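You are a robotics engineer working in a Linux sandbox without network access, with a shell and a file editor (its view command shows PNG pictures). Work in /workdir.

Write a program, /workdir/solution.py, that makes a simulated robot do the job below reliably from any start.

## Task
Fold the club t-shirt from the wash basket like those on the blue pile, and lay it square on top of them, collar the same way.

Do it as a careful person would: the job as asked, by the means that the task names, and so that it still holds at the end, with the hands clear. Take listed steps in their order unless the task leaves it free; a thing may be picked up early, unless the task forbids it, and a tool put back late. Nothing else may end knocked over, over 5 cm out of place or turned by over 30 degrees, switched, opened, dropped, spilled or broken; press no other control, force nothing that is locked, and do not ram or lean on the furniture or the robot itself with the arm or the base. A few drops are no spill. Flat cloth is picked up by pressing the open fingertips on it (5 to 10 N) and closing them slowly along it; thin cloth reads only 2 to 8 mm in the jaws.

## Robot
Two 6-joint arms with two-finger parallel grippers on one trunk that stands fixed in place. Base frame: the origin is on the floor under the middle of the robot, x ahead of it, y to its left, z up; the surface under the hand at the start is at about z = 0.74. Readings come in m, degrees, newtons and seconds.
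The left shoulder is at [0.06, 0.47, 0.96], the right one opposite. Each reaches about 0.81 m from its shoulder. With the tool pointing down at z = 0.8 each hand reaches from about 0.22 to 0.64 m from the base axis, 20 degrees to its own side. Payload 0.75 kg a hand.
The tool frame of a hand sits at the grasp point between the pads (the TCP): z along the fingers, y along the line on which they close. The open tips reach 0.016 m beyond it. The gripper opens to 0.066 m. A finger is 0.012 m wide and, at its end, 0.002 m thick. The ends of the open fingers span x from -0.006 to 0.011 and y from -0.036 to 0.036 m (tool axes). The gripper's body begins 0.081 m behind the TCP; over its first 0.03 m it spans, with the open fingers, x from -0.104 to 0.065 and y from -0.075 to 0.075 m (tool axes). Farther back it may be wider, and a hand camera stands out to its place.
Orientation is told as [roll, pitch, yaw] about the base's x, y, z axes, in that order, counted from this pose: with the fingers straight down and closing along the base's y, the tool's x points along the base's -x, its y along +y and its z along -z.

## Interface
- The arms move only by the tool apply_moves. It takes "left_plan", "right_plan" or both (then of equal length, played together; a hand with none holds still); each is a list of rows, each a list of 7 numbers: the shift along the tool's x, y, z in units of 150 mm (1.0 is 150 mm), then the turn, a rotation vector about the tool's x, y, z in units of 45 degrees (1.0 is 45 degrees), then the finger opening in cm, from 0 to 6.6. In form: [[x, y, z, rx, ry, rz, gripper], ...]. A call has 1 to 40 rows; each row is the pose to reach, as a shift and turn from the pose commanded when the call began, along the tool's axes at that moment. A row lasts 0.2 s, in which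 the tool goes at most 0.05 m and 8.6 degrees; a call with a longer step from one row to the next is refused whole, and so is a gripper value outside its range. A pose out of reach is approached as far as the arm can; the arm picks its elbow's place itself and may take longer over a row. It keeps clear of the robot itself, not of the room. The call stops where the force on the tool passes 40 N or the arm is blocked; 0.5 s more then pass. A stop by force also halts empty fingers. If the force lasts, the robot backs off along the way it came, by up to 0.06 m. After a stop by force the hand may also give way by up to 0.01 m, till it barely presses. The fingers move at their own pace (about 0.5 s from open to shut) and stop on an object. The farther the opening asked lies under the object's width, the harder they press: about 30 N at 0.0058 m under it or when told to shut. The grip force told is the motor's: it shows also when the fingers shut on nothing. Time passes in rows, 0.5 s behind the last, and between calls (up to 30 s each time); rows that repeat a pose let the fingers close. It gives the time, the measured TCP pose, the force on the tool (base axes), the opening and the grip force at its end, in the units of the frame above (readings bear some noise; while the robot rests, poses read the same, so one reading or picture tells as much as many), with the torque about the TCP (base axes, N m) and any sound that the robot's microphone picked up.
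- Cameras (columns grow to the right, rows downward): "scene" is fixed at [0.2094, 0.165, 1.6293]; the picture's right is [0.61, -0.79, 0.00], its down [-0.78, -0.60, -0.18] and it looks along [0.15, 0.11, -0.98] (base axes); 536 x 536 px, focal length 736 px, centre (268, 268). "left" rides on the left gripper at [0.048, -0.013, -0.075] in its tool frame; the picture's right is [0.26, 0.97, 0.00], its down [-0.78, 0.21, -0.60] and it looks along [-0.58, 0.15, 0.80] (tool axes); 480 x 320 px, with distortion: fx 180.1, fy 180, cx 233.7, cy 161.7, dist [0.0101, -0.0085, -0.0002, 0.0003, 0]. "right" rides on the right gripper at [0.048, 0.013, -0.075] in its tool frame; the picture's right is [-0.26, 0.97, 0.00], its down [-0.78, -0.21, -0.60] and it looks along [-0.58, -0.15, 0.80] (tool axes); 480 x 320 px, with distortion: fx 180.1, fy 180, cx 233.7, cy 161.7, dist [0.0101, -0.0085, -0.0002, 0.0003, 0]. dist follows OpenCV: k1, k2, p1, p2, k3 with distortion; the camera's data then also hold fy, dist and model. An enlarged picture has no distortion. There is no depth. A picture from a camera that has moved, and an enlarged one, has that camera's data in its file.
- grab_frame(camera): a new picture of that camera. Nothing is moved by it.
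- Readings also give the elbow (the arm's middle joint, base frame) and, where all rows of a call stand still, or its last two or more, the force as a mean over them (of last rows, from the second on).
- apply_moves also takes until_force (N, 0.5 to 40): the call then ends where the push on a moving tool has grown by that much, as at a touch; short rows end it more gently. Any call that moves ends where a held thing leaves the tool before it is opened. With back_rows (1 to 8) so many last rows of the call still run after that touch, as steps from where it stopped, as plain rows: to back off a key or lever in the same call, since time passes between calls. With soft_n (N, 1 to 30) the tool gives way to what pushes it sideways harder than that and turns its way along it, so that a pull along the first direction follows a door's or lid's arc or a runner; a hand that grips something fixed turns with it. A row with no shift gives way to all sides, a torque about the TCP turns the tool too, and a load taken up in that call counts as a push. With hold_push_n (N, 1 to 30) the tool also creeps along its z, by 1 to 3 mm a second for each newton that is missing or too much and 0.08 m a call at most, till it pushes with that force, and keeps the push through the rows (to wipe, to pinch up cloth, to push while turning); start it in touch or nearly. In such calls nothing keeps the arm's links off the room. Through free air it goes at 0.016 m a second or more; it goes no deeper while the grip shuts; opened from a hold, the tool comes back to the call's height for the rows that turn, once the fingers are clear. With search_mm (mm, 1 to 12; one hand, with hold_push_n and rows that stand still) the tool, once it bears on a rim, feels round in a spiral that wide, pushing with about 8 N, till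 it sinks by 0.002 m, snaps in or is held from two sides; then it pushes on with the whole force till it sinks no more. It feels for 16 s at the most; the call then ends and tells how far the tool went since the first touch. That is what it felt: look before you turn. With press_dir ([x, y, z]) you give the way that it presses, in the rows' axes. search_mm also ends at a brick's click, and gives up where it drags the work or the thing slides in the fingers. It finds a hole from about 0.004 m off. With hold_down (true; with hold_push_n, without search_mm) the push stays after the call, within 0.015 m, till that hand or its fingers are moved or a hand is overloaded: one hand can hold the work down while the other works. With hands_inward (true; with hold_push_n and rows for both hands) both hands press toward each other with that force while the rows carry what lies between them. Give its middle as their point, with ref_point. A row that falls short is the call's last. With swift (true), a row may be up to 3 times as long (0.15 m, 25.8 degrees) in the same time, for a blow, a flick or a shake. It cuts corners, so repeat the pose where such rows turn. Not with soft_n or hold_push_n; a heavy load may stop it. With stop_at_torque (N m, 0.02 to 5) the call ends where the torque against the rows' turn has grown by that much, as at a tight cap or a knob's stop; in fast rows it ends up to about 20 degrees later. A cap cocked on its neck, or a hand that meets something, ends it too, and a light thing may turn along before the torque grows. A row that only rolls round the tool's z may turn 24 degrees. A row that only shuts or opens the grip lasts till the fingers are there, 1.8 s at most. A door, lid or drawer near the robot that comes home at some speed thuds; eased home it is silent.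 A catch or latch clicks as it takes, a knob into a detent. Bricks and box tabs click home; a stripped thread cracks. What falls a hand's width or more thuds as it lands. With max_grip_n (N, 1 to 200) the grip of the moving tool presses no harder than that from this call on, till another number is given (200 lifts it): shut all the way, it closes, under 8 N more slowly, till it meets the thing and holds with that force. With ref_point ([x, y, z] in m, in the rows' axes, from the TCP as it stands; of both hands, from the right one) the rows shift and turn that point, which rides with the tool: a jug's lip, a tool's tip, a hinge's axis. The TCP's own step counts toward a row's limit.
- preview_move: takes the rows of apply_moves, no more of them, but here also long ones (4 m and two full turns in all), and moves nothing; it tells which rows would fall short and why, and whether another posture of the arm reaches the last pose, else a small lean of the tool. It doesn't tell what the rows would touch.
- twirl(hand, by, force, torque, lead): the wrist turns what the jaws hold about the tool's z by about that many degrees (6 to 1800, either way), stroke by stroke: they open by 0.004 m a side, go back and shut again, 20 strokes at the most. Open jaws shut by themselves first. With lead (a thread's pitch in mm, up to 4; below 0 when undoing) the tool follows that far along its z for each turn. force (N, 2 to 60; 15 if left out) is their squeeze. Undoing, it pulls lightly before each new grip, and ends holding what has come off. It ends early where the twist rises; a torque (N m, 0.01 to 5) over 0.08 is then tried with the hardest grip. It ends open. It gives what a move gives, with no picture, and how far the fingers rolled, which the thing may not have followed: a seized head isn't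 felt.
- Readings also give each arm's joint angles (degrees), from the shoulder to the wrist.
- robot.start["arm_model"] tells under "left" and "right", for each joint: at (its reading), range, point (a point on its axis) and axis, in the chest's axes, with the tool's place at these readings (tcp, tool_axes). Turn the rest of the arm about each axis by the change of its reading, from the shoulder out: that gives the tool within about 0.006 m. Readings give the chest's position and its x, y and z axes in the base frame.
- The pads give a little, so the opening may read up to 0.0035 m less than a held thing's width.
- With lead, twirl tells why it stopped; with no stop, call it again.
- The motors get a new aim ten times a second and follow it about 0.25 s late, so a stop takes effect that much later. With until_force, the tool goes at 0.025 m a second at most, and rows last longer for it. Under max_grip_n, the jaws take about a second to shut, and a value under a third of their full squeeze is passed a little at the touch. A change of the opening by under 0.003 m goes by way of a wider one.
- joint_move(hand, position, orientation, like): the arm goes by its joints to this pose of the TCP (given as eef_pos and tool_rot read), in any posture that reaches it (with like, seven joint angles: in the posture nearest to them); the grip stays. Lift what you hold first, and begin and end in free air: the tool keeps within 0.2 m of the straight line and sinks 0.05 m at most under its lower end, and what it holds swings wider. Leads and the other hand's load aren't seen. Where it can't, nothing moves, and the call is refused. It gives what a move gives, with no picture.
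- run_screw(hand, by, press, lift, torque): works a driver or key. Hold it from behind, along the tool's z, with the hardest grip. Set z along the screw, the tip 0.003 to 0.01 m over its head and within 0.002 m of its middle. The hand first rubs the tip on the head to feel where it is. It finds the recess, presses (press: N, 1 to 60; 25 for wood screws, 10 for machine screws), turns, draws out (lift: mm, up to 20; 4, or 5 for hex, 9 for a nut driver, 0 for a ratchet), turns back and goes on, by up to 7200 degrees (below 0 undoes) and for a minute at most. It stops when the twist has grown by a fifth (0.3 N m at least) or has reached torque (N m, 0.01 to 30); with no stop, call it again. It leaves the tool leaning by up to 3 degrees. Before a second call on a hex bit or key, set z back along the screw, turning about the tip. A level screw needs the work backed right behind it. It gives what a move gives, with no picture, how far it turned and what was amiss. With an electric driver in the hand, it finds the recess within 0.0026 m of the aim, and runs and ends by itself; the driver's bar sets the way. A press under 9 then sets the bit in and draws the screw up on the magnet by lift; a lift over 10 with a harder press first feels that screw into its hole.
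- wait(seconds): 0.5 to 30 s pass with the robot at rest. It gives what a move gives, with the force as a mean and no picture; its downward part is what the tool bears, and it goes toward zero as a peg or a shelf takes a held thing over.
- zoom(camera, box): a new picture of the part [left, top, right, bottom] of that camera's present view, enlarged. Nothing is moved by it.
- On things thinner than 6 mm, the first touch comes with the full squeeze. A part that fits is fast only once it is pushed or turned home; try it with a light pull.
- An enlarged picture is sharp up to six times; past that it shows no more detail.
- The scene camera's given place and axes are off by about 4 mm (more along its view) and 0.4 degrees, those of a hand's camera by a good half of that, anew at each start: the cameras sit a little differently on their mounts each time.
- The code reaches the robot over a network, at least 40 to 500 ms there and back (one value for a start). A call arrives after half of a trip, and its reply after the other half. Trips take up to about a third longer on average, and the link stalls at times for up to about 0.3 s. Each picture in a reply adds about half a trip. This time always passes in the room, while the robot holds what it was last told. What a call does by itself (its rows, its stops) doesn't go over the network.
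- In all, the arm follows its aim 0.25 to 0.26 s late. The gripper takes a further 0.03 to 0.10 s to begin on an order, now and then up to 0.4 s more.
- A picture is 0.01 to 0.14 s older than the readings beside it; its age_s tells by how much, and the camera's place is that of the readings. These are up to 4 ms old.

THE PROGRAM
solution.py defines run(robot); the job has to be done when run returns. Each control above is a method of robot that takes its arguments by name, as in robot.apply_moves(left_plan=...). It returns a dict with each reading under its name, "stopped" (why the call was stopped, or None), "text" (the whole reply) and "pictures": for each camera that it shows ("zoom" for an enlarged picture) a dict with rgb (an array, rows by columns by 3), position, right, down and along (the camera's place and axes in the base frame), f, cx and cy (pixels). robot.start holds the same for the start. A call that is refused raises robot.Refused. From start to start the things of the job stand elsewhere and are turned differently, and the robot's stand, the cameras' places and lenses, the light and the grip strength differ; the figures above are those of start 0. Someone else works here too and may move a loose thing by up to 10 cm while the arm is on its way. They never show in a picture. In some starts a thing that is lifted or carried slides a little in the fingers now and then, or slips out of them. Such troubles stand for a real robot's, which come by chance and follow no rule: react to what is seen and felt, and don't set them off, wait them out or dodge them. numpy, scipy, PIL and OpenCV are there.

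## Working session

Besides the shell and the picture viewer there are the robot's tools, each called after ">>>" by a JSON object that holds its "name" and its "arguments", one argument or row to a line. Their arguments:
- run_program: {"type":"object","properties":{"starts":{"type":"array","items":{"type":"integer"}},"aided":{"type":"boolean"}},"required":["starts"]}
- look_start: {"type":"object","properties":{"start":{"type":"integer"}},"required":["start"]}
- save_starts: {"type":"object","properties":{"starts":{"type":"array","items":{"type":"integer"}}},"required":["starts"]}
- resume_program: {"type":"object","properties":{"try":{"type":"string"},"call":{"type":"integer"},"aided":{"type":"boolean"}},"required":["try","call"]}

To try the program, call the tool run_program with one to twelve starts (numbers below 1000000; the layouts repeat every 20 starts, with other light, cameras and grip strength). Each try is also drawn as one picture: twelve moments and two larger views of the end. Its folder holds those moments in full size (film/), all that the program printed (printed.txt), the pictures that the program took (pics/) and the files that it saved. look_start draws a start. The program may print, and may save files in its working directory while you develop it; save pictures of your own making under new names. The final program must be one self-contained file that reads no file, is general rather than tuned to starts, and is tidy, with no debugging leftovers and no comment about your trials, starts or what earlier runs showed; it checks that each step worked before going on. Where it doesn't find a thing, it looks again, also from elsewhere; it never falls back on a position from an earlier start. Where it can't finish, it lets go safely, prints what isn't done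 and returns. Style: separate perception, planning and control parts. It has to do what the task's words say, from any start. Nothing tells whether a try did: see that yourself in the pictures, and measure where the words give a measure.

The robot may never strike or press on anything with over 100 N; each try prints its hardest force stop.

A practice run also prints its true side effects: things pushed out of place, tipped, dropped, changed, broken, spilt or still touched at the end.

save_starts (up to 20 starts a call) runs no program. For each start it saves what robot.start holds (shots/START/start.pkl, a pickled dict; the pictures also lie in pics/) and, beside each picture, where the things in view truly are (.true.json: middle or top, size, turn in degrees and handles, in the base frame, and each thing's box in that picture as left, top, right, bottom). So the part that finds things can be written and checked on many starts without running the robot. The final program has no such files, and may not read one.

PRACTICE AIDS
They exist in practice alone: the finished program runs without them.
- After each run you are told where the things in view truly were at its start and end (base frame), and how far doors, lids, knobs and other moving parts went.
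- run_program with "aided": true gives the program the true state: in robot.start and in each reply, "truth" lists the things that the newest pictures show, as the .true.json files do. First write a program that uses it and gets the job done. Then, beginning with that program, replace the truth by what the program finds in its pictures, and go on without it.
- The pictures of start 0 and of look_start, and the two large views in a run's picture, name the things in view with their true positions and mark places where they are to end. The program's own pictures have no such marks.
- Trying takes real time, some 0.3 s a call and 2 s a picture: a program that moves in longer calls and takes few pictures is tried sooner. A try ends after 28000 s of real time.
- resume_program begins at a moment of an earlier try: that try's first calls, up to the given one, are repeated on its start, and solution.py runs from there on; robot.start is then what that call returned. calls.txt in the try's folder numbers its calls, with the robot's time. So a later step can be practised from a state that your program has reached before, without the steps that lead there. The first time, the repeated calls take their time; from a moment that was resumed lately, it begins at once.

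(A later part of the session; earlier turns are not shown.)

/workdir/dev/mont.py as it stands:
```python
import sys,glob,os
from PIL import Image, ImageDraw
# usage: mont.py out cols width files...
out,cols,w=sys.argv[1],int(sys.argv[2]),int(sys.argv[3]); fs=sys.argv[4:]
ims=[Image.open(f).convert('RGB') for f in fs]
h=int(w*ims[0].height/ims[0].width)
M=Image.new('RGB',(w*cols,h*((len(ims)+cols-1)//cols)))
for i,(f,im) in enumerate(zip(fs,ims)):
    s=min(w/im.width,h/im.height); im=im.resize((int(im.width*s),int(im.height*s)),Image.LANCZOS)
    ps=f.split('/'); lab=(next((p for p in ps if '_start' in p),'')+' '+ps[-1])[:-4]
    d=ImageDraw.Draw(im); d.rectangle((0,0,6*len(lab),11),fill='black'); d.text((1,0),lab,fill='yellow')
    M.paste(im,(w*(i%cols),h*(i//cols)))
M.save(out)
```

```bash
cd /workdir && cat src/d_control.py src/z_debug.py dev/build.py
```

```text
# =============================================================================
# Control
# =============================================================================


class Arm:
    """One arm's last readings and the pose it was last told."""

    def __init__(self, hand, reply):
        self.hand, self.kinematics = hand, Kinematics(hand)
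        self.read(reply)
        self.told = Pose(self.p + 0.006 * UP, TOOL_DOWN, OPEN)
        self.table_offset = 0.002

    def read(self, reply):
        self.p = np.array(reply[f'{self.hand}_eef_pos'])
        turned = Rotation.from_euler('xyz', reply[f'{self.hand}_tool_rot'], degrees=True)
        self.axes = turned.as_matrix() @ TOOL_DOWN
        self.gap = reply[f'{self.hand}_finger_gap']
        self.force = np.array(reply[f'{self.hand}_ft_force'])

    @property
    def lag(self):
        return self.p - self.told.p

    @property
    def holding(self):
        return self.told.opening == SHUT and self.gap > 0.0007

    def row(self, pose):
        shift = self.told.axes.T @ (pose.p - self.told.p) / 0.15
        swing = Rotation.from_matrix(self.told.axes.T @ pose.axes).as_rotvec(degrees=True) / 45
        return [float(value) for value in (*shift, *swing, pose.opening)]

    def raised(self, height, xy=(0, 0)):
        return Pose(self.told.p + [*xy, height])


class Hands:
    """Moves the arms, takes the pictures, and checks each grip."""

    def __init__(self, robot):
        self.robot = robot
        self.left, self.right = Arm('left', robot.start), Arm('right', robot.start)
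        self.arms = self.left, self.right

    @property
    def span(self):
        return length((self.left.p - self.right.p)[:2])

    def play(self, paths, swift=False):
        """Run one pose a row for each arm. A call that ends early is a setback."""
        count = max(len(path) for path in paths.values())
        paths = {arm: path + path[-1:] * (count - len(path)) for arm, path in paths.items()}
        for first in range(0, count, 40):
            chunks = {arm: path[first:first + 40] for arm, path in paths.items()}
            plans = {f'{arm.hand}_plan': [arm.row(pose) for pose in chunk] for arm, chunk in chunks.items()}
            t0 = _time.time()  #DBG
            try:
                reply = self.robot.apply_moves(swift=swift, **plans)
            except self.robot.Refused as refusal:
                raise Setback(f'a move was refused: {refusal}') from refusal
            trouble = reply['stopped'] or 'out of reach' in reply['text'] and 'a pose was out of reach'
            for arm in self.arms:
                arm.read(reply)
            for arm, chunk in chunks.items():
                opening = SHUT if arm.gap < 0.012 else min(100 * arm.gap, OPEN)
                arm.told = Pose(arm.p, arm.axes, opening) if trouble else chunk[-1]
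                log(f"  {reply['clock']:.1f} {arm.hand[0]} {chunk[-1].p} e{((arm.p - chunk[-1].p) * 1000).round().astype(int)} F{arm.force.round().astype(int)} tilt {np.degrees(np.arccos(-arm.told.axes[2, 2].clip(-1, 1))):.0f} gap {arm.gap * 1000:.1f} q{np.delete(reply[arm.hand + '_joint angles'], 2).round().astype(int)} t{_time.time() - t0:.0f}")  #DBG
            _dbg['clock'] = reply['clock']; _dbg['calls'] = _dbg.get('calls', 0) + 1  #DBG
            if trouble: log('TEXT', [l for l in reply['text'].splitlines() if not l.startswith(('left_', 'right_', 'chest', 'clock', 'truth'))])  #DBG
            if reply['stopped'] or trouble and any(length(arm.p - chunk[-1].p) > 0.025 for arm, chunk in chunks.items()):
                raise Setback(trouble)

    def move(self, goals, step=0.04):
        """Go in straight lines through the goals, of which each arm has the same number."""
        paths = {arm: [arm.told] for arm in goals}
        for leg in zip(*goals.values()):
            count = 1
            while True:
                lines = {arm: arm.kinematics.line(paths[arm][-1], goal, count)
                         for arm, goal in zip(goals, leg)}
                excess = max(coarseness(paths[arm][-1:] + lines[arm], step, 8.0) for arm in goals)
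                if excess <= 1:
                    break
                if count > 60:
                    raise OutOfReach('no smooth way leads there')
                count = max(count + 1, int(count * excess))
            for arm in goals:
                paths[arm] += lines[arm]
        self.play({arm: path[1:] for arm, path in paths.items()})

    def move_both(self, pairs, step=0.04):
        self.move(dict(zip(self.arms, zip(*pairs))), step)

    def travel(self, goals):
        """Take empty hands quickly through free air, drawn in on the way where need be."""
        paths = {}
        for arm, goal in goals.items():
            kinematics = arm.kinematics
            goal = goal._replace(axes=kinematics.lean(goal.p, goal.axes))
            if coarseness([arm.told, goal], 0.002, 0.5) < 1 and goal.opening == arm.told.opening:
                continue
            path = kinematics.sweep(arm.told, goal, 0.10, 18)
            floor = min(arm.told.p[2], goal.p[2], TABLE_Z + 0.16) - 0.015
            if any(pose.p[2] < floor or not kinematics.clear(*pose[:2]) for pose in path[:-1]):
                q = kinematics.joints(*path[len(path) // 2][:2])
                via = kinematics.pose((q[0], -5, 95, 0, 90, q[5]), goal.opening)
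                path = kinematics.sweep(arm.told, via, 0.10, 18) + kinematics.sweep(via, goal, 0.10, 18)
            paths[arm] = path
        if paths:
            self.play(paths, swift=True)

    def view(self, camera, box=None):
        reply = self.robot.grab_frame(camera=camera) if box is None else self.robot.zoom(camera=camera, box=box)
        picture = reply['pictures'][camera if box is None else 'zoom']
        note_truth(reply)  #DBG
        if camera == 'scene':
            return View(picture)
        return View(picture, camera, getattr(self, camera).told.opening)

    def hover(self, spots, above):
        """Bring each hand to that height over its spot, coming down last so that it lags little."""
        self.travel({arm: spot._replace(p=spot.p + (above + 0.07) * UP) for arm, spot in spots.items()})
        self.move({arm: [spot._replace(p=spot.p + above * UP)] for arm, spot in spots.items()})

    def press(self, points):
        """Lower the hovering hands onto the points until the fingertips bear lightly on what is there."""
        sag = {arm: arm.lag[2] for arm in points}

        def over(arm, height):
            return Pose(points[arm] - [*arm.lag[:2], sag[arm]] + height * UP)

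        self.move({arm: [over(arm, arm.p[2] - p[2]), over(arm, 0.016)] for arm, p in points.items()}, 0.03)
        free = {arm: arm.force[2] for arm in points}
        self.move({arm: [over(arm, arm.table_offset - 0.002)] for arm in points}, 0.012)
        for _ in range(8):
            light = [arm for arm in points if arm.force[2] - free[arm] < 3.5]
            if not light:
                break
            self.move({arm: [arm.raised(-0.0028)] for arm in light})
        else:
            raise Setback('the fingers met nothing')
        hard = {arm: arm.force[2] - free[arm] - 6 for arm in points if arm.force[2] - free[arm] > 9}
        if hard:
            self.move({arm: [arm.raised(excess / 2500)] for arm, excess in hard.items()})

    def pinch(self, grips, cloth):
        """Pinch up cloth at the grips, each corrected by a close look from the hand itself."""
        spots = {}
        for arm, grip in grips.items():
            axes = arm.kinematics.grip_axes(grip)
            spots[arm] = Pose(at(grip.xy, tip_drop(axes, grip.opening)), axes, grip.opening)
        self.hover(spots, 0.035 + cloth.cover.thickness)
        points = {}
        for arm, grip in grips.items():
            shift, misfit = shift_seen(self.view(arm.hand), cloth, grip.xy)
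            log('shift', arm.hand, shift, round(float(misfit), 3))  #DBG
            if misfit > 0.2:
                raise Setback('the shirt is not where it was seen')
            points[arm] = spots[arm].p + [*shift, 0]
        self.press(points)
        self.move({arm: [Pose(opening=SHUT)] for arm in grips})
        for arm in grips:
            arm.table_offset = np.clip(arm.p[2] - points[arm][2], -0.006, 0.008)
        if not all(arm.holding for arm in grips):
            raise Setback('a pinch came up empty')
        return [points[arm] - spots[arm].p for arm in grips]

    def release(self, arms, opening=5.0, apart=0.0, onward=(0, 0)):
        """Open the hands, brush the pinched cloth over by moving onward, and lift them off, drawing apart."""
        away = apart * unit((self.left.told.p - self.right.told.p)[:2])
        self.move({arm: [Pose(opening=opening), arm.raised(0.004, onward),
                         arm.raised(0.12, onward + (away if arm is self.left else -away))] for arm in arms})

    def drag(self, arm, path):
        """Hang what the hand holds at the head of the path and draw it out along the rest."""
        if arm.told.p[2] < TABLE_Z + 0.25:
            self.move({arm: [Pose(at(arm.told.p, 0.25))]}, 0.048)
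        self.play({arm: arm.kinematics.sweep(arm.told, path[0], 0.048, 8.3)})
        self.move({arm: path[1:]}, 0.045)
        self.release([arm], 6.0)

    def lay(self, path, step=0.04, opening=5.0, apart=0.03, onward=(0, 0)):
        """Hang what both hands hold at the head of the path and lay it down along the rest."""
        self.move_both(path[:2])
        dbg_shot(self)  #DBG
        self.move_both(path[2:], step)
        dbg_shot(self)  #DBG
        self.release(self.arms, opening, apart, onward)

    def shove(self, path):
        """Press the open right hand on a thing at the head of the path and slide it along."""
        arm = self.right
        self.hover({arm: path[0]}, 0.05)
        self.press({arm: path[0].p + 0.013 * UP})
        offset, lag = arm.told.p - path[0].p, arm.lag
        self.move({arm: [pose._replace(p=pose.p + offset) for pose in path[1:]]}, 0.03)
        short = (lag - arm.lag)[:2]
        self.move({arm: [arm.raised(0.0, short), arm.raised(0.11, short)]})
import time as _time
_dbg = {'file': None, 'n': 0}
np.set_printoptions(precision=3, suppress=True, linewidth=250, legacy='1.25')
def log(*a):
    if _dbg['file'] is None: _dbg['file'] = open('log.txt', 'w')
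    print(*a, file=_dbg['file'], flush=True)
def lie_text(l):
    f = lambda g: f'{g(-1):.1f}/{g(1):.1f}'
    return f'sc {l.score:.2f}={l.parts[0]:.2f}-{l.parts[1]:.2f} sp {l.spill:.2f} yaw {l.place.yaw:.0f} up {int(l.face_up)} A {l.cloth.area:.3f}|co {l.collar():.1f} sh {f(l.shoulder)} sl {f(l.sleeve)}|fl {f(l.flank)} he {f(l.hem)}'
def draw(view, patch, cloth=None, shapes=(), marks=(), text='', h=0.004):
    c, seen = view.top(patch, h)
    im = np.ascontiguousarray((215 * np.clip(c, 0, 1.2) ** 0.8 * (0.45 + 0.55 * seen[..., None])).clip(0, 255).astype(np.uint8)[::-1, ::-1])
    px = lambda p: (int(round(im.shape[1] - 1 - (p[1] - patch.low[1]) / patch.cell)), int(round(im.shape[0] - 1 - (p[0] - patch.low[0]) / patch.cell)))
    if cloth is not None:
        for p in cloth.edge.points: cv2.circle(im, px(p), 0, (0, 255, 0), -1)
    for s in shapes:
        for p in s: cv2.circle(im, px(p), 1, (255, 0, 0), -1)
    for k, p in enumerate(marks): cv2.circle(im, px(p), 4, ((255, 255, 0), (255, 0, 255))[k % 2], 2)
    for k, t in enumerate(text.split('|')):
        cv2.putText(im, t, (2, 11 + 12 * k), 0, 0.38, (255, 255, 255), 3); cv2.putText(im, t, (2, 11 + 12 * k), 0, 0.38, (0, 0, 0), 1)
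    return im
def show(name, *a, **k):
    _dbg['n'] += 1
    cv2.imwrite(f"d{_dbg['n']:03d}_{name}.png", draw(*a, **k)[..., ::-1])
WORK = Patch((0.17, -0.52), (0.77, 0.18), 0.0025)
import pickle as _pickle, os as _os, copy as _copy
def note_truth(reply):
    for t in reply.get('truth') or []:
        if t['name'].startswith('blue club'): _dbg['truth'] = t
def truth_text():
    t = _dbg.get('truth')
    return f"TRUE {t['own_corners']} neck {t['neck']} top {t['top_z']}" if t else ''
def label_truth(im, patch):
    t = _dbg.get('truth')
    if t:
        for n, p in zip(('H0', 'H1', 'S2', 'S3', 'N'), t['own_corners'] + [t['neck']]):
            q = (int(im.shape[1] - 1 - (p[1] - patch.low[1]) / patch.cell), int(im.shape[0] - 1 - (p[0] - patch.low[0]) / patch.cell))
            cv2.circle(im, q, 2, (0, 0, 0), -1); cv2.putText(im, n, (q[0] + 3, q[1] - 2), 0, 0.36, (0, 0, 0), 1)
def show(name, view, patch, *a, **k):
    _dbg['n'] += 1
    im = draw(view, patch, *a, **k)
    if name not in ('close', 'basket', 'pile'): label_truth(im, patch)
    cv2.imwrite(f"d{_dbg['n']:03d}_{name}.png", im[..., ::-1])
def dump(name, view, table):
    d = dict(view.__dict__); d['colour'] = np.float16(d['colour'])
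    _pickle.dump(dict(view=d, table=table._asdict(), truth=_dbg.get('truth')), open(f"d{_dbg['n']:03d}_{name}.pkl", 'wb'))
def show_lie(job, lie, move):
    act = move.name.upper() + (f'{move.way:+d}' if move.name == 'side' else '')
    log('LIE', act, lie_text(lie), truth_text())
    show('lie', lie.cloth.view, WORK, None, [lie.outline.points[::2]], [g.xy for g in move.grips], f'|{act} {lie.score:.2f} A {lie.cloth.area:.3f} up {int(lie.face_up)}')
    dump('lie', lie.cloth.view, job.table)
def show_folded(name, view, f, other=None):
    text = f'|{name} {f.place.xy} {f.place.yaw:.1f}|L {f.long:.3f} W {f.wide:.3f} b {f.bulge:.3f} d {f.dent:.3f}|em {f.emblem}'
    log('FOLDED', text, truth_text() if name != 'pile' else '')
    r = 0.26 if name == 'strip' else 0.182
    show(name, view, Patch(f.place.xy - [r, r * 16 / 13], f.place.xy + [r - 1e-6, r * 16 / 13 - 1e-6], r / 130), f.cloth, [f.ring] + ([other.ring] if other else []), [], text, f.cloth.cover.thickness)
    dump(name, view, _dbg['job'].table)
STOP_BEFORE = @STOP@
MAX_CLOCK = @CLOCK@
RESUME = @RESUME@
def _plain(v):
    if isinstance(v, Place): return ('Place', v.xy, v.yaw)
    if isinstance(v, Table): return ('Table', v._asdict())
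    if isinstance(v, Folded): return ('Folded', {k: _plain(x) for k, x in v.__dict__.items() if k != 'cloth'})
    return v
def _unplain(v):
    if isinstance(v, tuple) and v and isinstance(v[0], str):
        if v[0] == 'Place': return Place(*v[1:])
        if v[0] == 'Table': return Table(v[1]['near'], v[1]['left'])
        if v[0] == 'Folded':
            f = Folded.__new__(Folded); f.__dict__.update({k: _unplain(x) for k, x in v[1].items()}); return f
    return v
def dbg_step(job, step):
    clock = _dbg.get('clock', 0); _dbg['job'] = job
    log(f'STEP {step.__name__} at {clock}')
    st = {k: _plain(v) for k, v in job.__dict__.items() if k not in ('hands', 'plan')}
    _dbg.setdefault('states', []).append((clock, step.__name__, st, [(tuple(a.told), a.table_offset) for a in job.hands.arms]))
    _pickle.dump(_dbg['states'], open('states.pkl', 'wb'))
    return step.__name__ in STOP_BEFORE or clock > MAX_CLOCK
def dbg_shot(hands):
    if RESUME and _dbg['states'][-1][1] in ('stack', 'halve'):
        for c in ('left', 'right', 'scene'): hands.robot.grab_frame(camera=c)
def dbg_resume(job):
    if not RESUME: return None
    clock = job.hands.robot.start['clock']
    c, name, st, arms = min(_pickle.load(open(RESUME + '/states.pkl', 'rb')), key=lambda s: abs(s[0] - clock))
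    log('resumed', clock, c, name); _dbg['clock'] = clock
    job.__dict__.update({k: _unplain(v) for k, v in st.items()})
    for a, (told, off) in zip(job.hands.arms, arms): a.told, a.table_offset = Pose(*told), off
    job.plan = Planner(job.hands.left.kinematics, job.hands.right.kinematics, job.table)
    return getattr(job, {'stage_packet': 'turn_packet'}.get(name, name))
"""build.py final | build.py [stop=a,b] [clock=N] [resume=runs/xxx]"""
import sys,glob,os
opt=dict(a.split('=') for a in sys.argv[1:] if '=' in a); final='final' in sys.argv
parts=[open(f).read().rstrip('\n') for f in sorted(glob.glob('/workdir/src/[a-y]_*.py'))]
s='\n\n\n'.join(parts)+'\n'
if final: s=''.join(l for l in s.splitlines(True) if not l.rstrip().endswith('#DBG'))
else:
    s+='\n\n'+open('/workdir/src/z_debug.py').read().replace('@STOP@',repr(opt.get('stop','').split(','))).replace('@CLOCK@',opt.get('clock','600')).replace('@RESUME@',repr(opt.get('resume') and os.path.abspath(opt['resume'])))
open(opt.get('out','/workdir/solution.py'),'w').write(s); compile(s,'solution.py','exec'); print(len(s.splitlines()),'lines')
```

```bash
cd /workdir; ls runs/055_start181; grep -E "STEP|FOLDED|LIE|SETBACK" runs/055_start181/log.txt | cut -c1-330; sed -n 268,330p src/b_perception.py
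```

```text
calls.txt
d001_lie.pkl
d001_lie.png
d002_close.png
d003_close.png
d004_strip.pkl
d004_strip.png
d005_close.png
d006_close.png
d007_strip.pkl
d007_strip.png
d008_close.png
d009_close.png
d010_packet.pkl
d010_packet.png
d011_basket.png
d012_basket.png
d013_basket.png
d014_pile.pkl
d014_pile.png
d015_packet.pkl
d015_packet.png
d016_pile.pkl
d016_pile.png
d017_pile.pkl
d017_pile.png
d018_packet.pkl
d018_packet.png
d019_pile.pkl
d019_pile.png
d020_pile.pkl
d020_pile.png
d021_pile.pkl
d021_pile.png
d022_pile.pkl
d022_pile.png
d023_pile.pkl
d023_pile.png
d024_pile.pkl
d024_pile.png
d025_pile.pkl
d025_pile.png
film
film.png
log.txt
pics
printed.txt
solution.py
states.pkl
STEP spread at 133.0
LIE FOLD sc 1.04=0.91-0.00 sp 0.00 yaw -70 up 1 A 0.128|co 0.9 sh 1.0/0.8 sl 0.9/0.0|fl 1.0/0.0 he 0.9/0.7 TRUE [[0.54, 0.108, 0.742], [0.3, 0.02, 0.743], [0.331, -0.327, 0.745], [0.586, -0.193, 0.741]] neck [0.591, -0.324, 0.742] top 0.77
STEP halve at 162.2
FOLDED |strip [ 0.379 -0.215] -98.8|L 0.441 W 0.171 b 0.004 d 0.009|em [-0.003  0.006] TRUE [[0.409, 0.01, 0.742], [0.389, 0.011, 0.742], [0.409, -0.342, 0.746], [0.287, -0.302, 0.741]] neck [0.349, -0.407, 0.742] top 0.763
STEP halve at 193.3
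FOLDED |strip [ 0.388 -0.144] -98.9|L 0.352 W 0.173 b 0.003 d 0.006|em [-0.005  0.006] TRUE [[0.422, -0.068, 0.747], [0.353, -0.05, 0.742], [0.429, -0.23, 0.746], [0.306, -0.19, 0.741]] neck [0.37, -0.295, 0.742] top 0.777
STEP turn_packet at 214.7
FOLDED |packet [ 0.423 -0.045] -91.3|L 0.230 W 0.177 b 0.009 d 0.006|em [-0.008  0.007] TRUE [[0.427, -0.079, 0.743], [0.347, -0.026, 0.759], [0.471, -0.068, 0.759], [0.356, -0.048, 0.743]] neck [0.424, -0.134, 0.742] top 0.78
STEP return_basket at 230.7
STEP return_basket at 248.6
STEP return_basket at 262.9
STEP launch at 265.7
FOLDED |pile [ 0.388 -0.648] 0.8|L 0.223 W 0.180 b 0.002 d 0.010|em [0. 0.] 
FOLDED |packet [ 0.362 -0.419] -1.5|L 0.227 W 0.174 b 0.009 d 0.005|em [0.002 0.005] TRUE [[0.405, -0.399, 0.744], [0.346, -0.477, 0.756], [0.392, -0.354, 0.76], [0.371, -0.469, 0.742]] neck [0.457, -0.401, 0.742] top 0.778
STEP launch at 283.7
FOLDED |pile [ 0.503 -0.644] 1.9|L 0.437 W 0.173 b 0.011 d 0.086|em [-0.111  0.003] 
SETBACK the shirt is not in sight
STEP launch at 296.1
FOLDED |pile [ 0.611 -0.639] 3.7|L 0.224 W 0.170 b 0.225 d 0.018|em [-0.112  0.005] 
FOLDED |packet [ 0.383 -0.65 ] 0.5|L 0.217 W 0.186 b 0.002 d 0.011|em [ 0.009 -0.001] TRUE [[0.664, -0.616, 0.744], [0.61, -0.698, 0.755], [0.648, -0.572, 0.76], [0.635, -0.688, 0.742]] neck [0.716, -0.615, 0.742] top 0.777
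SETBACK there is no room behind the pile
STEP launch at 309.1
FOLDED |pile [ 0.504 -0.644] 1.9|L 0.436 W 0.173 b 0.012 d 0.085|em [-0.112  0.004] 
SETBACK the shirt is not in sight
STEP launch at 321.7
FOLDED |pile [ 0.5   -0.644] 1.9|L 0.443 W 0.173 b 0.005 d 0.036|em [-0.112  0.004] 
SETBACK the shirt is not in sight
STEP launch at 333.1
FOLDED |pile [ 0.5   -0.644] 1.9|L 0.443 W 0.173 b 0.006 d 0.036|em [-0.111  0.003] 
SETBACK the shirt is not in sight
STEP launch at 344.4
FOLDED |pile [ 0.504 -0.644] 1.8|L 0.436 W 0.173 b 0.012 d 0.086|em [-0.111  0.003] 
SETBACK the shirt is not in sight
STEP launch at 355.7
FOLDED |pile [ 0.5   -0.645] 1.8|L 0.443 W 0.173 b 0.005 d 0.036|em [-0.112  0.003] 
SETBACK the shirt is not in sight
STEP launch at 366.8
FOLDED |pile [ 0.504 -0.644] 1.9|L 0.437 W 0.173 b 0.011 d 0.085|em [-0.112  0.003] 
SETBACK the shirt is not in sight
STEP launch at 378.2
FOLDED |pile [ 0.5   -0.644] 1.9|L 0.443 W 0.172 b 0.006 d 0.040|em [-0.112  0.003] 
SETBACK the shirt is not in sight
def folded_outline(long, wide):
    """The outline of a shirt folded to that size, collar showing."""
    top = HALF_SHIRT[:7]
    shoulder = (np.interp(wide / 2, top[:, 1], top[:, 0]), wide / 2)
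    half = np.vstack([top[top[:, 1] < wide / 2], shoulder, (COLLAR_X - long, wide / 2)])
    return Outline.of_polygon(np.vstack([half, half[:0:-1] * [1, -1]]))


class Cover:
    """Where cloth, bare table and the red of the emblem show on a patch.

    For a thing of some thickness the cloth is its footprint.
    """

    def __init__(self, view, patch, thickness):
        self.patch, self.thickness = patch, thickness
        self.cloth = np.ones(patch.xy.shape[:2], bool)
        self.bare = ~self.cloth
        for height in (0.004, thickness):
            colour, self.seen = view.top(patch, height)
            self.dye = np.clip(blueness(colour) / (2 * CLOTH_BLUE), 0, 1)
            self.red = patch.morph(self.seen & (redness(colour) > 0.25), cv2.MORPH_OPEN, 0.003)
            dyed = patch.morph(self.seen & (self.dye > 0.5), cv2.MORPH_OPEN, 0.003) | self.red
            printed = patch.morph(self.red, cv2.MORPH_DILATE, 0.04)
            dyed |= printed & patch.morph(dyed, cv2.MORPH_CLOSE, 0.03)
            dyed = ndimage.binary_fill_holes(dyed)
            self.dark = patch.morph(~dyed & (colour[..., 0] < 0.3), cv2.MORPH_OPEN, 0.006)
            self.cloth &= dyed
            self.bare |= self.seen & ~dyed
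        self.shade = colour[..., 2]

    def furrows(self):
        """Where plain cloth shows the narrow shadow of a wrinkle."""
        plain = self.patch.morph(self.cloth & (self.dye > 0.95), cv2.MORPH_ERODE, 0.006)
        light = self.patch.blur(self.shade, 0.002)
        around = cv2.morphologyEx(light * plain, cv2.MORPH_CLOSE, self.patch.disc(0.012))
        return plain & (light < 0.86 * around)


class Edge:
    """The seen edge of a piece of cloth, onto which outlines can be fitted."""

    def __init__(self, points, normals):
        self.points, self.normals = points, normals
        self._tree = cKDTree(np.hstack([points, 0.02 * normals]))

    def gaps(self, outline):
        """How far each point of the outline is from a like-facing bit of edge, and from which."""
        return self._tree.query(np.hstack([outline.points, 0.02 * outline.normals]))

    def agreement(self, outline, tolerance=0.01):
        return np.exp(-0.5 * (self.gaps(outline)[0] / tolerance) ** 2)

    def snap(self, outline, place, reaches=(0.025, 0.02, 0.015, 0.012, 0.012, 0.012)):
        """The place near the given one at which the outline lies best on the edge."""
        for reach in reaches:
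            placed = outline.placed(place)
            gaps, nearest = self.gaps(placed)
            weight = 1 / (1 + (gaps / reach) ** 2) ** 2
            points, normals = placed.points, self.normals[nearest]
            pivot = weight @ points / weight.sum()
            swing = np.sum((points - pivot) * normals[:, ::-1] * [1, -1], 1)
            design = np.column_stack([normals, swing / 0.1])
```

View /workdir/runs/055_start181/film.png

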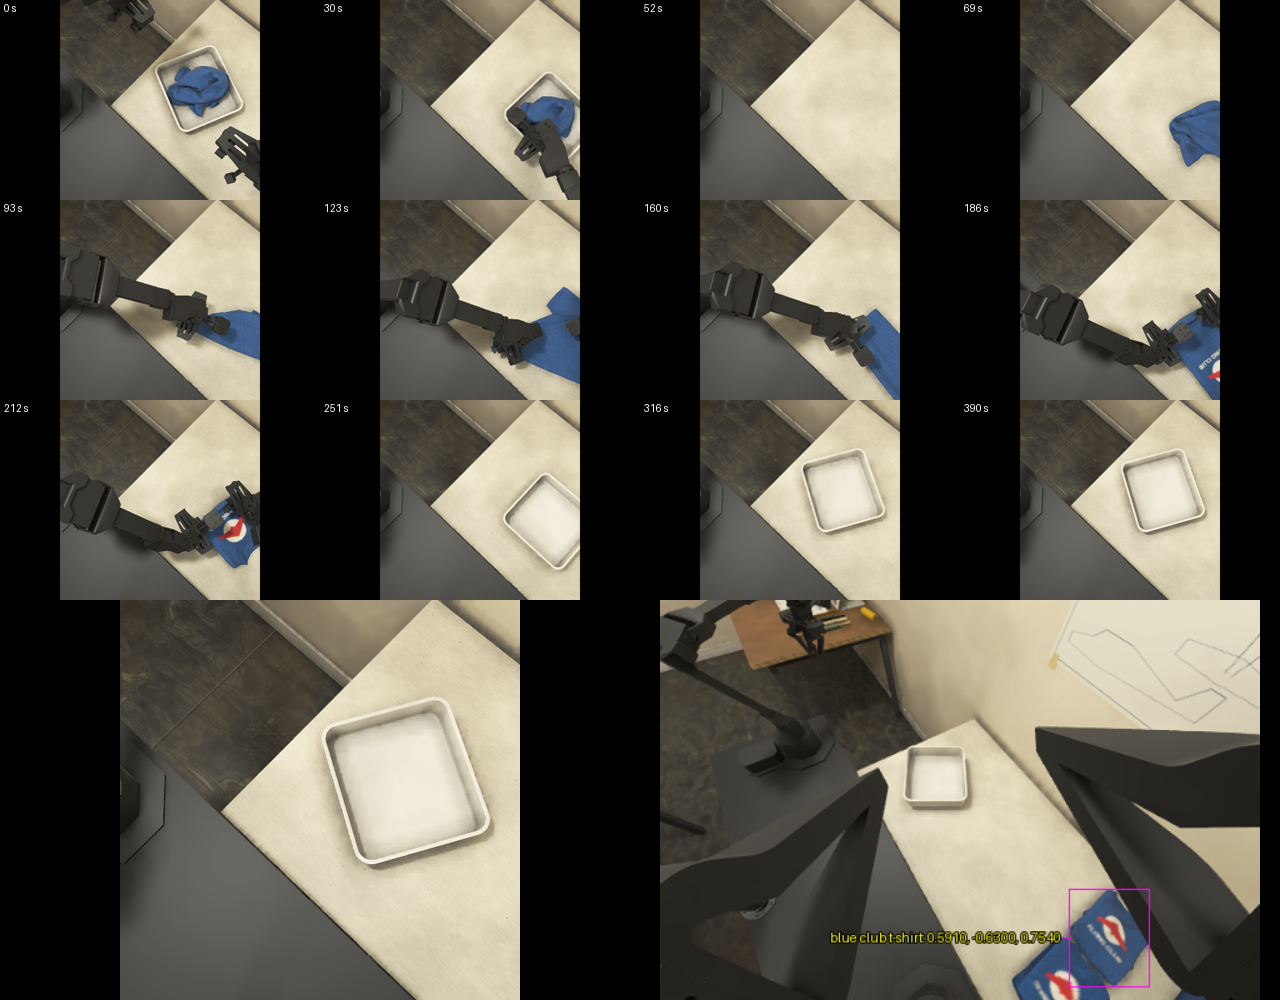

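```bash
cd /workdir && R=runs/055_start181; python3 -W ignore dev/t5.py /tmp/a.png 4 $R/d004_strip.pkl $R/d007_strip.pkl $R/d010_packet.pkl $R/d015_packet.pkl; python3 dev/mont.py /tmp/b.png 3 400 $R/d016_pile.png $R/d017_pile.png $R/d020_pile.png; ls $R/pics | grep png | tr '\n' ' '; sed -n '/STEP launch at 265/,/STEP launch at 283/p' $R/log.txt | cut -c1-200
```

```text
093_right.png 094_zoom.png 098_right.png 099_left.png 109_right.png 110_zoom.png 114_left.png 115_right.png 122_left.png 123_right.png 124_scene.png 126_left.png 127_right.png 128_scene.png 131_right.png 133_zoom.png 136_left.png 137_right.png 143_left.png 144_right.png 145_scene.png 147_left.png 148_right.png 149_scene.png 152_right.png 153_zoom.png 163_right.png 172_right.png 180_right.png 182_right.png 183_zoom.png 185_right.png 186_zoom.png 196_right.png 197_zoom.png 198_right.png 200_right.png 202_right.png 204_right.png 206_right.png 209_right.png 210_zoom.png 211_right.png 212_zoom.png 214_right.png 215_zoom.png 217_right.png 218_zoom.png 220_right.png 221_zoom.png 223_right.png 224_zoom.png 226_right.png 227_zoom.png 229_right.png 232_right.png 234_right.png 236_right.png 238_right.png 240_right.png 241_zoom.png 242_right.png 244_right.png 246_right.png 248_right.png 251_right.png 253_right.png 254_zoom.png 255_right.png 257_right.png 259_right.png 261_right.png 263_right.png 265_right.png 266_zoom.png 267_right.png 269_right.png 272_right.png 274_right.png 276_right.png 278_right.png 279_zoom.png 280_right.png 282_right.png 284_right.png 286_right.png 288_right.png 290_right.png 291_zoom.png 292_right.png 295_right.png 297_right.png 299_right.png 301_right.png 303_right.png 304_zoom.png 305_right.png 307_right.png 309_right.png 311_right.png 313_right.png STEP launch at 265.7
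  268.1 r [ 0.316 -0.511  1.466] e[3 5 0] F[ 0  0 -4] tilt 65 gap 65.8 q[ -8 -12  28   0  99 163] t1
register [-0.6  0.5  3.3] {'near': (135, -0.0, 0.001), 'left': (52, -0.0, 0.001), 'far': (210, -0.0, 0.001), 'right': (111, 0.0, 0.001)} [ 0.005 -0.011 -0.011]
FOLDED |pile [ 0.388 -0.648] 0.8|L 0.223 W 0.180 b 0.002 d 0.010|em [0. 0.] 
  270.2 r [ 0.3   -0.373  1.466] e[ 2 -1 -1] F[ 0  0 -1] tilt 65 gap 65.8 q[ 21 -13  30   1  99 163] t1
register [-1.4 -0.1  3.2] {'near': (106, -0.0, 0.001), 'left': (126, -0.001, 0.003), 'far': (212, -0.0, 0.001)} [ 0.001 -0.003 -0.009]
FOLDED |packet [ 0.362 -0.419] -1.5|L 0.227 W 0.174 b 0.009 d 0.005|em [0.002 0.005] TRUE [[0.405, -0.399, 0.744], [0.346, -0.477, 0.756], [0.392, -0.354, 0.76], [0.371, -0.469, 0.742]] neck [0.457, -
  273.7 r [ 0.307 -0.418  0.876] e[ 3 -1  3] F[0 0 0] tilt 0 gap 65.8 q[ 12  -7 136   0  52  13] t1
  274.8 r [ 0.307 -0.418  0.806] e[ 4 -1  4] F[0 0 0] tilt 0 gap 65.8 q[ 11   4 140   0  36  13] t1
  275.9 r [ 0.304 -0.416  0.781] e[ 4 -1  4] F[0 0 1] tilt 0 gap 65.8 q[ 12   9 141   0  30  13] t2
  277.1 r [ 0.304 -0.417  0.762] e[5 0 6] F[-2 -2 16] tilt 0 gap 66.0 q[ 12  13 142   0  25  13] t6
  278.0 r [ 0.304 -0.417  0.766] e[4 0 3] F[ 2 -2 12] tilt 0 gap 66.0 q[ 12  13 142   0  25  13] t6
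  282.1 r [ 0.571 -0.645  0.766] e[ 7 13  5] F[-3  2 10] tilt 0 gap 65.3 q[-18  52  64   0  64 -20] t34
  283.7 r [ 0.569 -0.657  0.876] e[ -2   6 -24] F[ 1  0 -2] tilt 0 gap 65.8 q[-20  46  58   0  78 -21] t10
STEP launch at 283.7
```

View /tmp/a.png

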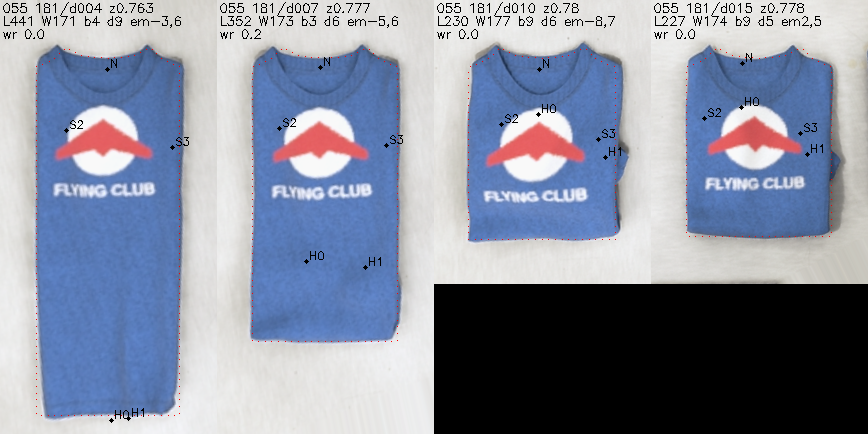

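View /tmp/b.png

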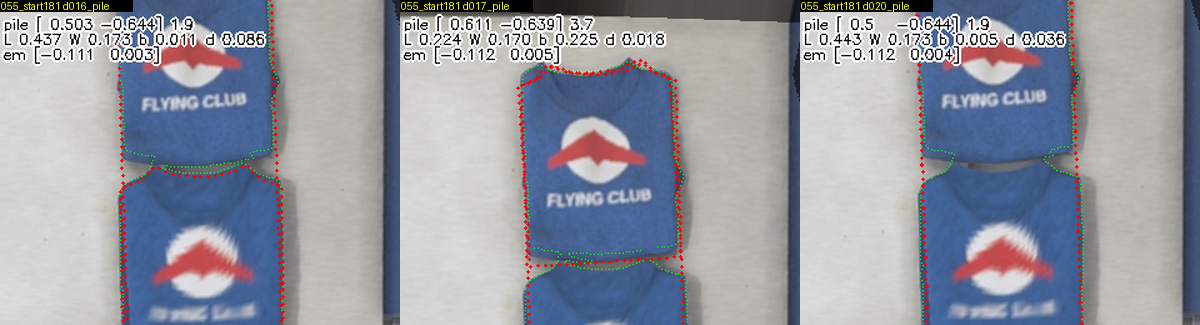

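```bash
cd /workdir && R=runs/055_start181; sed -n '/STEP halve at 162/,/STEP return_basket at 230/p' $R/log.txt | cut -c1-150; python3 dev/mont.py /tmp/b.png 3 440 $R/pics/12[23]_*.png $R/pics/124_scene.png $R/pics/12[67]_*.png $R/pics/128_scene.png $R/pics/14[34]_*.png $R/pics/145_scene.png $R/pics/14[78]_*.png $R/pics/149_scene.png; cat dev/mock2.py | head -80
```

```text
STEP halve at 162.2
  165.3 l [0.25 0.6  1.07] e[ 3  0 -2] F[1 1 0] tilt 0 gap 36.1 q[-34 -24 112   0  92  -4] t2
  165.3 r [ 0.109 -0.275  1.459] e[1 0 0] F[-1  0 -3] tilt 61 gap 66.0 q[ 69 -18  30   7 108 140] t2
register [-2.1 -1.6  3.5] {'near': (198, 0.0, 0.001), 'left': (113, 0.0, 0.001), 'far': (81, -0.001, 0.001)} [-0.012 -0.002  0.004]
FOLDED |strip [ 0.379 -0.215] -98.8|L 0.441 W 0.171 b 0.004 d 0.009|em [-0.003  0.006] TRUE [[0.409, 0.01, 0.742], [0.389, 0.011, 0.742], [0.409, -0.3
  169.4 l [ 0.333 -0.078  0.874] e[ -4   2 -13] F[-1  3 -1] tilt 24 gap 49.9 q[ 70  53  46 -22  72  66] t2
  169.4 r [ 0.464 -0.098  0.874] e[ 2 -1 -5] F[0 0 0] tilt 14 gap 49.9 q[39 57 35 10 98 48] t2
  170.5 l [ 0.333 -0.078  0.804] e[ 2  2 -8] F[0 0 1] tilt 24 gap 49.9 q[ 70  57  51 -23  63  70] t1
  170.5 r [ 0.464 -0.098  0.804] e[ 2 -1 -1] F[1 0 0] tilt 14 gap 49.9 q[39 60 42 10 88 46] t1
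shift left [-0.01   0.004] 0.011
shift right [-0.006  0.006] 0.001
  172.5 l [ 0.321 -0.076  0.782] e[ 3  4 -8] F[0 0 1] tilt 24 gap 49.9 q[ 71  58  55 -25  59  73] t3
  172.5 r [ 0.456 -0.091  0.774] e[ 2 -3 -1] F[0 0 1] tilt 14 gap 49.9 q[40 62 45 10 84 46] t3
  173.7 l [ 0.319 -0.078  0.765] e[ 6  5 -2] F[-1  4  8] tilt 24 gap 49.7 q[ 71  59  54 -25  58  74] t5
  173.7 r [ 0.457 -0.089  0.758] e[ 0 -5 -2] F[-1 -3  3] tilt 14 gap 49.9 q[40 63 45 10 82 46] t5
  174.6 r [ 0.457 -0.089  0.755] e[ 0 -5  1] F[-2 -3  6] tilt 14 gap 49.9 q[40 63 45 10 82 46] t4
  180.3 l [ 0.319 -0.078  0.765] e[ 5  2 -3] F[0 2 6] tilt 24 gap 6.2 q[ 71  59  53 -25  58  74] t32
  180.3 r [ 0.457 -0.089  0.755] e[ 1 -3  0] F[ 0 -2  6] tilt 14 gap 6.2 q[40 63 45 10 82 46] t32
  182.1 l [ 0.317 -0.108  0.887] e[  3   7 -12] F[-1  4  1] tilt 35 gap 6.0 q[ 75  55  43 -34  71  74] t11
  182.1 r [ 0.453 -0.127  0.879] e[ -3   1 -18] F[4 2 0] tilt 20 gap 6.0 q[36 53 46 14 97 45] t11
  185.6 l [0.336 0.01  0.784] e[ -2   3 -14] F[ 1 -3  0] tilt 35 gap 5.3 q[ 70  43  89 -49  42  96] t15
  185.6 r [ 0.471 -0.008  0.785] e[-3 -3 -9] F[2 1 1] tilt 11 gap 5.3 q[46 66 35  9 74 54] t15
  193.3 l [0.331 0.046 0.904] e[  0   6 -19] F[-1  0 -1] tilt 35 gap 40.5 q[ 69  25  96 -40  50  84] t27
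  193.3 r [0.486 0.025 0.905] e[ -8  -1 -30] F[0 0 0] tilt 20 gap 40.5 q[48 61 27  5 76 58] t27
STEP halve at 193.3
  196.2 l [0.25 0.6  1.07] e[ 2 -1 -4] F[2 0 0] tilt 0 gap 36.3 q[-34 -24 112   0  92  -4] t2
  196.2 r [ 0.109 -0.275  1.459] e[1 1 0] F[0 0 1] tilt 61 gap 66.0 q[ 72 -19  32   4 106 141] t2
register [-2.1 -1.6  3.8] {'near': (229, 0.0, 0.0), 'left': (113, 0.0, 0.001), 'far': (83, -0.001, 0.001)} [-0.013 -0.002  0.005]
FOLDED |strip [ 0.388 -0.144] -98.9|L 0.352 W 0.173 b 0.003 d 0.006|em [-0.005  0.006] TRUE [[0.422, -0.068, 0.747], [0.353, -0.05, 0.742], [0.429, -0
  200.3 l [ 0.33  -0.076  0.874] e[ -9   1 -12] F[-2  4  0] tilt 24 gap 50.4 q[ 71  52  48 -22  71  66] t3
  200.3 r [ 0.463 -0.097  0.874] e[-1 -1 -8] F[-3 -3  1] tilt 14 gap 49.9 q[39 57 36 10 98 48] t3
  201.4 l [ 0.33  -0.076  0.804] e[-3  1 -7] F[0 0 1] tilt 24 gap 50.4 q[ 71  56  52 -24  63  71] t1
  201.4 r [ 0.463 -0.097  0.804] e[ 0  0 -1] F[0 0 1] tilt 14 gap 49.9 q[39 60 43 10 88 47] t1
shift left [-0.006 -0.006] 0.015
shift right [-0.004  0.008] 0.003
  203.2 l [ 0.327 -0.083  0.78 ] e[ 1  6 -9] F[0 2 0] tilt 24 gap 50.4 q[ 71  60  51 -24  61  72] t3
  203.2 r [ 0.459 -0.089  0.774] e[ 0 -3 -2] F[1 0 0] tilt 14 gap 49.9 q[40 63 43 10 84 47] t3
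  204.4 l [ 0.323 -0.089  0.768] e[ 6  7 -3] F[-2  4  5] tilt 24 gap 50.4 q[ 71  62  48 -24  62  72] t7
  204.4 r [ 0.459 -0.087  0.754] e[ 0 -5  2] F[-4 -4  7] tilt 14 gap 50.1 q[40 64 43 11 83 46] t7
  206.7 l [ 0.323 -0.089  0.768] e[ 5  4 -4] F[0 1 9] tilt 24 gap 5.5 q[ 71  62  48 -24  61  72] t16
  206.7 r [ 0.459 -0.087  0.754] e[ 0 -2  2] F[-3 -3  6] tilt 14 gap 6.4 q[40 65 42 11 84 46] t16
  208.5 l [ 0.324 -0.082  0.892] e[  2   9 -30] F[ 0 -1 -1] tilt 35 gap 5.3 q[ 74  50  56 -35  65  77] t12
  208.5 r [ 0.459 -0.089  0.888] e[ -4   0 -23] F[-1 -1 -2] tilt 17 gap 6.4 q[ 39  62  26  14 105  50] t12
  211.6 l [0.344 0.051 0.787] e[ -1   4 -11] F[ 1 -2  1] tilt 35 gap 5.3 q[ 67  38  99 -54  37 100] t14
  211.6 r [0.48  0.044 0.79 ] e[-4 -2 -9] F[1 1 1] tilt 21 gap 6.2 q[49 67 34  6 61 59] t14
  214.7 l [0.34  0.086 0.907] e[  0   7 -18] F[ 0  0 -1] tilt 35 gap 40.5 q[ 65  19 105 -42  45  84] t12
  214.7 r [0.496 0.078 0.91 ] e[ -5   3 -26] F[ 3  4 -1] tilt 35 gap 40.3 q[51 63 24  2 60 64] t12
STEP turn_packet at 214.7
  217.4 l [0.25 0.6  1.07] e[ 1  1 -4] F[1 0 2] tilt 0 gap 36.3 q[-34 -24 112   0  92  -4] t2
  217.4 r [ 0.109 -0.275  1.459] e[0 3 0] F[ 0  0 -2] tilt 61 gap 66.0 q[ 74 -17  29   2 108 141] t2
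register [-2.2 -1.7  3.8] {'near': (225, 0.0, 0.0), 'left': (113, 0.0, 0.001), 'far': (83, -0.001, 0.002)} [-0.013 -0.002  0.005]
FOLDED |packet [ 0.423 -0.045] -91.3|L 0.230 W 0.177 b 0.009 d 0.006|em [-0.008  0.007] TRUE [[0.427, -0.079, 0.743], [0.347, -0.026, 0.759], [0.471, 
  221.0 r [0.424 0.01  0.877] e[-4  0 -4] F[-1  0  0] tilt 8 gap 66.0 q[ 52  56  35   5  83 142] t2
  222.1 r [0.424 0.01  0.807] e[-4 -1  0] F[0 0 1] tilt 8 gap 66.0 q[ 52  58  43   5  72 141] t1
  223.2 r [0.428 0.011 0.786] e[-7 -1 -6] F[-3 -3  2] tilt 8 gap 66.0 q[ 51  62  42   5  71 141] t3
  224.4 r [0.431 0.011 0.767] e[-8  1  0] F[-4 -3  5] tilt 8 gap 65.8 q[ 51  63  41   5  70 140] t8
  225.4 r [0.431 0.011 0.764] e[-7  2  2] F[-4 -4  7] tilt 8 gap 65.8 q[ 51  64  41   5  70 140] t9
  229.2 r [ 0.323 -0.4    0.763] e[7 9 5] F[ 2  3 10] tilt 0 gap 65.5 q[ 16  16 136   1  27  14] t28
  230.7 r [ 0.309 -0.406  0.873] e[-5  1 -7] F[ 0  0 -1] tilt 0 gap 66.0 q[ 14  -5 136   0  50  13] t10
STEP return_basket at 230.7
"""Offline dry run of solution.py with a scripted cloth and a flat renderer: mock2.py layout..."""
import sys, os, pickle, json, runpy, glob, traceback
sys.path.insert(0, '/workdir/dev')
from kin import *
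S = runpy.run_path('/workdir/solution.py'); Place = S['Place']; A = np.array
TABS={0:(.23,.39),1:(.18,.34),2:(.23,.09),3:(.18,.14),4:(.18,.19),5:(.18,.24),6:(.23,.14),7:(.23,.09),8:(.18,.34),9:(.18,.24),10:(.23,.29),11:(.18,.14),12:(.23,.09),13:(.23,.14),14:(.18,.19),15:(.23,.09),16:(.18,.34),17:(.18,.34),18:(.23,.09),19:(.23,.29)}
class Mock:
    class Refused(Exception): pass
    def __init__(s, n):
        s.start = pickle.load(open(f'/workdir/shots/{n}/start.pkl', 'rb')); s.near, s.end = TABS[n]
        b = [t for t in json.load(open(f'/workdir/shots/{n}/pics/000_scene.true.json'))['things'] if 'wash' in t['name']][0]
        s.basket = Place(A(b['centre'][:2]), b['yaw'] + 90); s.home = s.basket
        s.c = {h: [A(s.start[h + '_eef_pos']) + [0, 0, .006], TOOL_DOWN.copy(), 6.6] for h in ('left', 'right')}; s.t = 0; s.k = 0; s.onb = {}
        dy = min(s.end - .03, .12) - .06; sh = S['SHIRT_CORNERS']; fo = S['folded_outline']
        s.pile = Place(A([s.near + .203 + .1, s.end - .98]), 1)
        s.states = [None, (A([(0.4,-.05),(.28,-.1),(.33,-.25),(.39,-.33),(.55,-.27)]), Place(A([0,dy]),0), 0), (A([(.35,.02),(.33,-.2),(.4,-.46),(.52,-.43),(.46,-.2)]), Place(A([0,dy]),0), 0),
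            (A([p for p in sh if p[0] > -.2 or p[1] > 0]), Place(A([.583, -.307+dy]), -21), 1), (sh, Place(A([.56, -.396+dy]), -69), 1),
            (fo(.435, .18).points, Place(A([.348, -.359]), -107), 1), (fo(.235, .19).points, Place(A([.424, -.13]), -107), 1), (fo(.235, .19).points, s.pile, 1)]
    def reply(s):
        r = dict(s.start); r['clock'] = s.t; r['text'] = ''
        for h, (p, R, g) in s.c.items():
            r[h + '_eef_pos'] = p; r[h + '_tool_rot'] = to_rpy(R); r[h + '_finger_gap'] = max(g / 100, 0.003); r[h + '_ft_force'] = [0, 0, max(0, 2200 * (.759 - p[2]))]
        return r
    def apply_moves(s, left_plan=None, right_plan=None, swift=False, **kw):
        adv = False
        for h, pl in (('left', left_plan), ('right', right_plan)):
            if pl is None: continue
            assert len(pl) <= 40
            p0, R0, g = s.c[h]; a = A([[0] * 7] + pl); k = 3 if swift else 1
            assert np.linalg.norm(np.diff(a[:, :3], axis=0), axis=1).max() * .15 <= .05 * k, 'step'
            rs = Rot.from_rotvec(a[:, 3:6] * 45, degrees=True)
            assert np.degrees((rs[:-1].inv() * rs[1:]).magnitude()).max() <= 8.6 * k, 'turn'
            for i in range(1, len(a)):
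                p, R, g = s.c[h]; q, Q, o = p0 + R0 @ a[i, :3] * .15, R0 @ rs[i].as_matrix(), a[i, 6]; assert 0 <= o <= 6.6
                assert margin(ik(h, q, Q)) > 0, ('reach', h, q)
                d = np.degrees(np.arctan2(Q[1, 1], Q[0, 1]) - np.arctan2(R[1, 1], R[0, 1]))
                carry = lambda P: Place(Place(q[:2], d).to_table(P.xy - p[:2]), S['wrap'](P.yaw + d))
                if g > 0 and o == 0: s.onb[h] = p[2] > .77 and np.linalg.norm(s.basket.to_table([-.115, 0]) - q[:2]) < .03
                if g == 0 and s.onb.get(h): s.basket = carry(s.basket)
                if g == 0 and o > 0 and not s.onb.get(h): adv = True
                if g == o == 6.6 and p[2] < .78:
                    own = s.states[6][1].to_own(p[:2])
                    if s.k == 6 and -.23 < own[0] < 0 and abs(own[1]) < .09: s.states[6] = (s.states[6][0], carry(s.states[6][1]), 1)
                    own = s.pile.to_own(q[:2])
                    if -.23 < own[0] < 0 and abs(own[1]) < .107:
                        s.pile = Place(s.pile.xy + [q[0] - p[0], -np.sign(own[1]) * (.107 - abs(own[1]))], s.pile.yaw); s.states[7] = (s.states[7][0], s.pile, 1)
                s.c[h] = [q, Q, o]
            n = len(pl)
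        s.k = min(s.k + adv, 7); s.t += .2 * n + .7
        return s.reply()
    def render(s, c, W, H):
        u, v = np.meshgrid(np.arange(W) + .5, np.arange(H) + .5)
        d = (u - c['cx'])[..., None] / c['f'] * c['right'] + (v - c['cy'])[..., None] / c['f'] * c['down'] + c['along']
        im = np.zeros((H, W, 3), np.uint8); im[:] = 50
        def paint(poly, h, col, w=0):
            xy = c['position'][:2] + d[..., :2] * ((.74 + h - c['position'][2]) / np.minimum(d[..., 2:], -1e-3))
            m = np.zeros((2200, 1200), np.uint8); P = np.int32((A(poly) + [0, 1.4]) * 1000)
            cv2.polylines(m, [P], True, 255, w) if w else cv2.fillPoly(m, [P], 255)
            im[cv2.remap(m, np.float32(((xy + [0, 1.4]) * 1000).clip(-9e3, 9e3)), None, 0) > 0] = col
        paint([(s.near, s.end), (s.near + .6, s.end), (s.near + .6, s.end - 1.2), (s.near, s.end - 1.2)], 0, (205, 195, 165))
        paint(s.basket.to_table(S['basket_rim']()), .06, (160, 150, 130)); paint(s.basket.to_table(S['basket_rim']()), .06, (235, 225, 200), 9)
        circ = A([S['heading'](a) for a in range(0, 360, 20)])
        def shirt(poly, P, logo, h):
            paint(P.to_table(poly), 0.003, (60, 90, 125)); paint(P.to_table(poly), h, (60, 90, 125))
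            if logo: paint(P.to_table(S['EMBLEM'] + .036 * circ), h, (220, 210, 180)); paint(P.to_table(S['EMBLEM'] + [.014, .05] * circ), h, (200, 50, 45))
        shirt(S['folded_outline'](.229, .189).points, s.pile, 1, .04)
        shirt(*(s.states[s.k] or (.08 * circ, s.basket, 0)), (.06, .02, .02, .005, .005, .012, .02, .06)[s.k])
        return dict(c, rgb=cv2.GaussianBlur(im, (0, 0), .8))
    def cam(s, camera):
        if camera == 'scene': return {k: v for k, v in s.start['pictures']['scene'].items()}, 536, 536
        p, R, g = s.c[camera]; y = 1 if camera == 'right' else -1
        return dict(position=p + R @ [.048, .013 * y, -.075], right=R @ [-.256 * y, .967, 0], down=R @ [-.776, -.206 * y, -.596], along=R @ [-.576, -.153 * y, .803], f=180, cx=233.7, cy=161.7), 480, 320
    def grab_frame(s, camera): return dict(s.reply(), pictures={camera: s.render(*s.cam(camera))})
    def zoom(s, camera, box):
        c, W, H = s.cam(camera); assert 0 <= box[0] < box[2] <= W and 0 <= box[1] < box[3] <= H; k = W / (box[2] - box[0])
        return dict(s.reply(), pictures={'zoom': s.render(dict(c, f=c['f'] * k, cx=(c['cx'] - box[0]) * k, cy=(c['cy'] - box[1]) * k), W, H)})
    def wait(s, **k): return s.reply()
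for n in sys.argv[1:]:
    d = f'/tmp/mock{n}'; os.makedirs(d, exist_ok=True); os.chdir(d); [os.remove(f) for f in glob.glob('*')]
    m = Mock(int(n))
```

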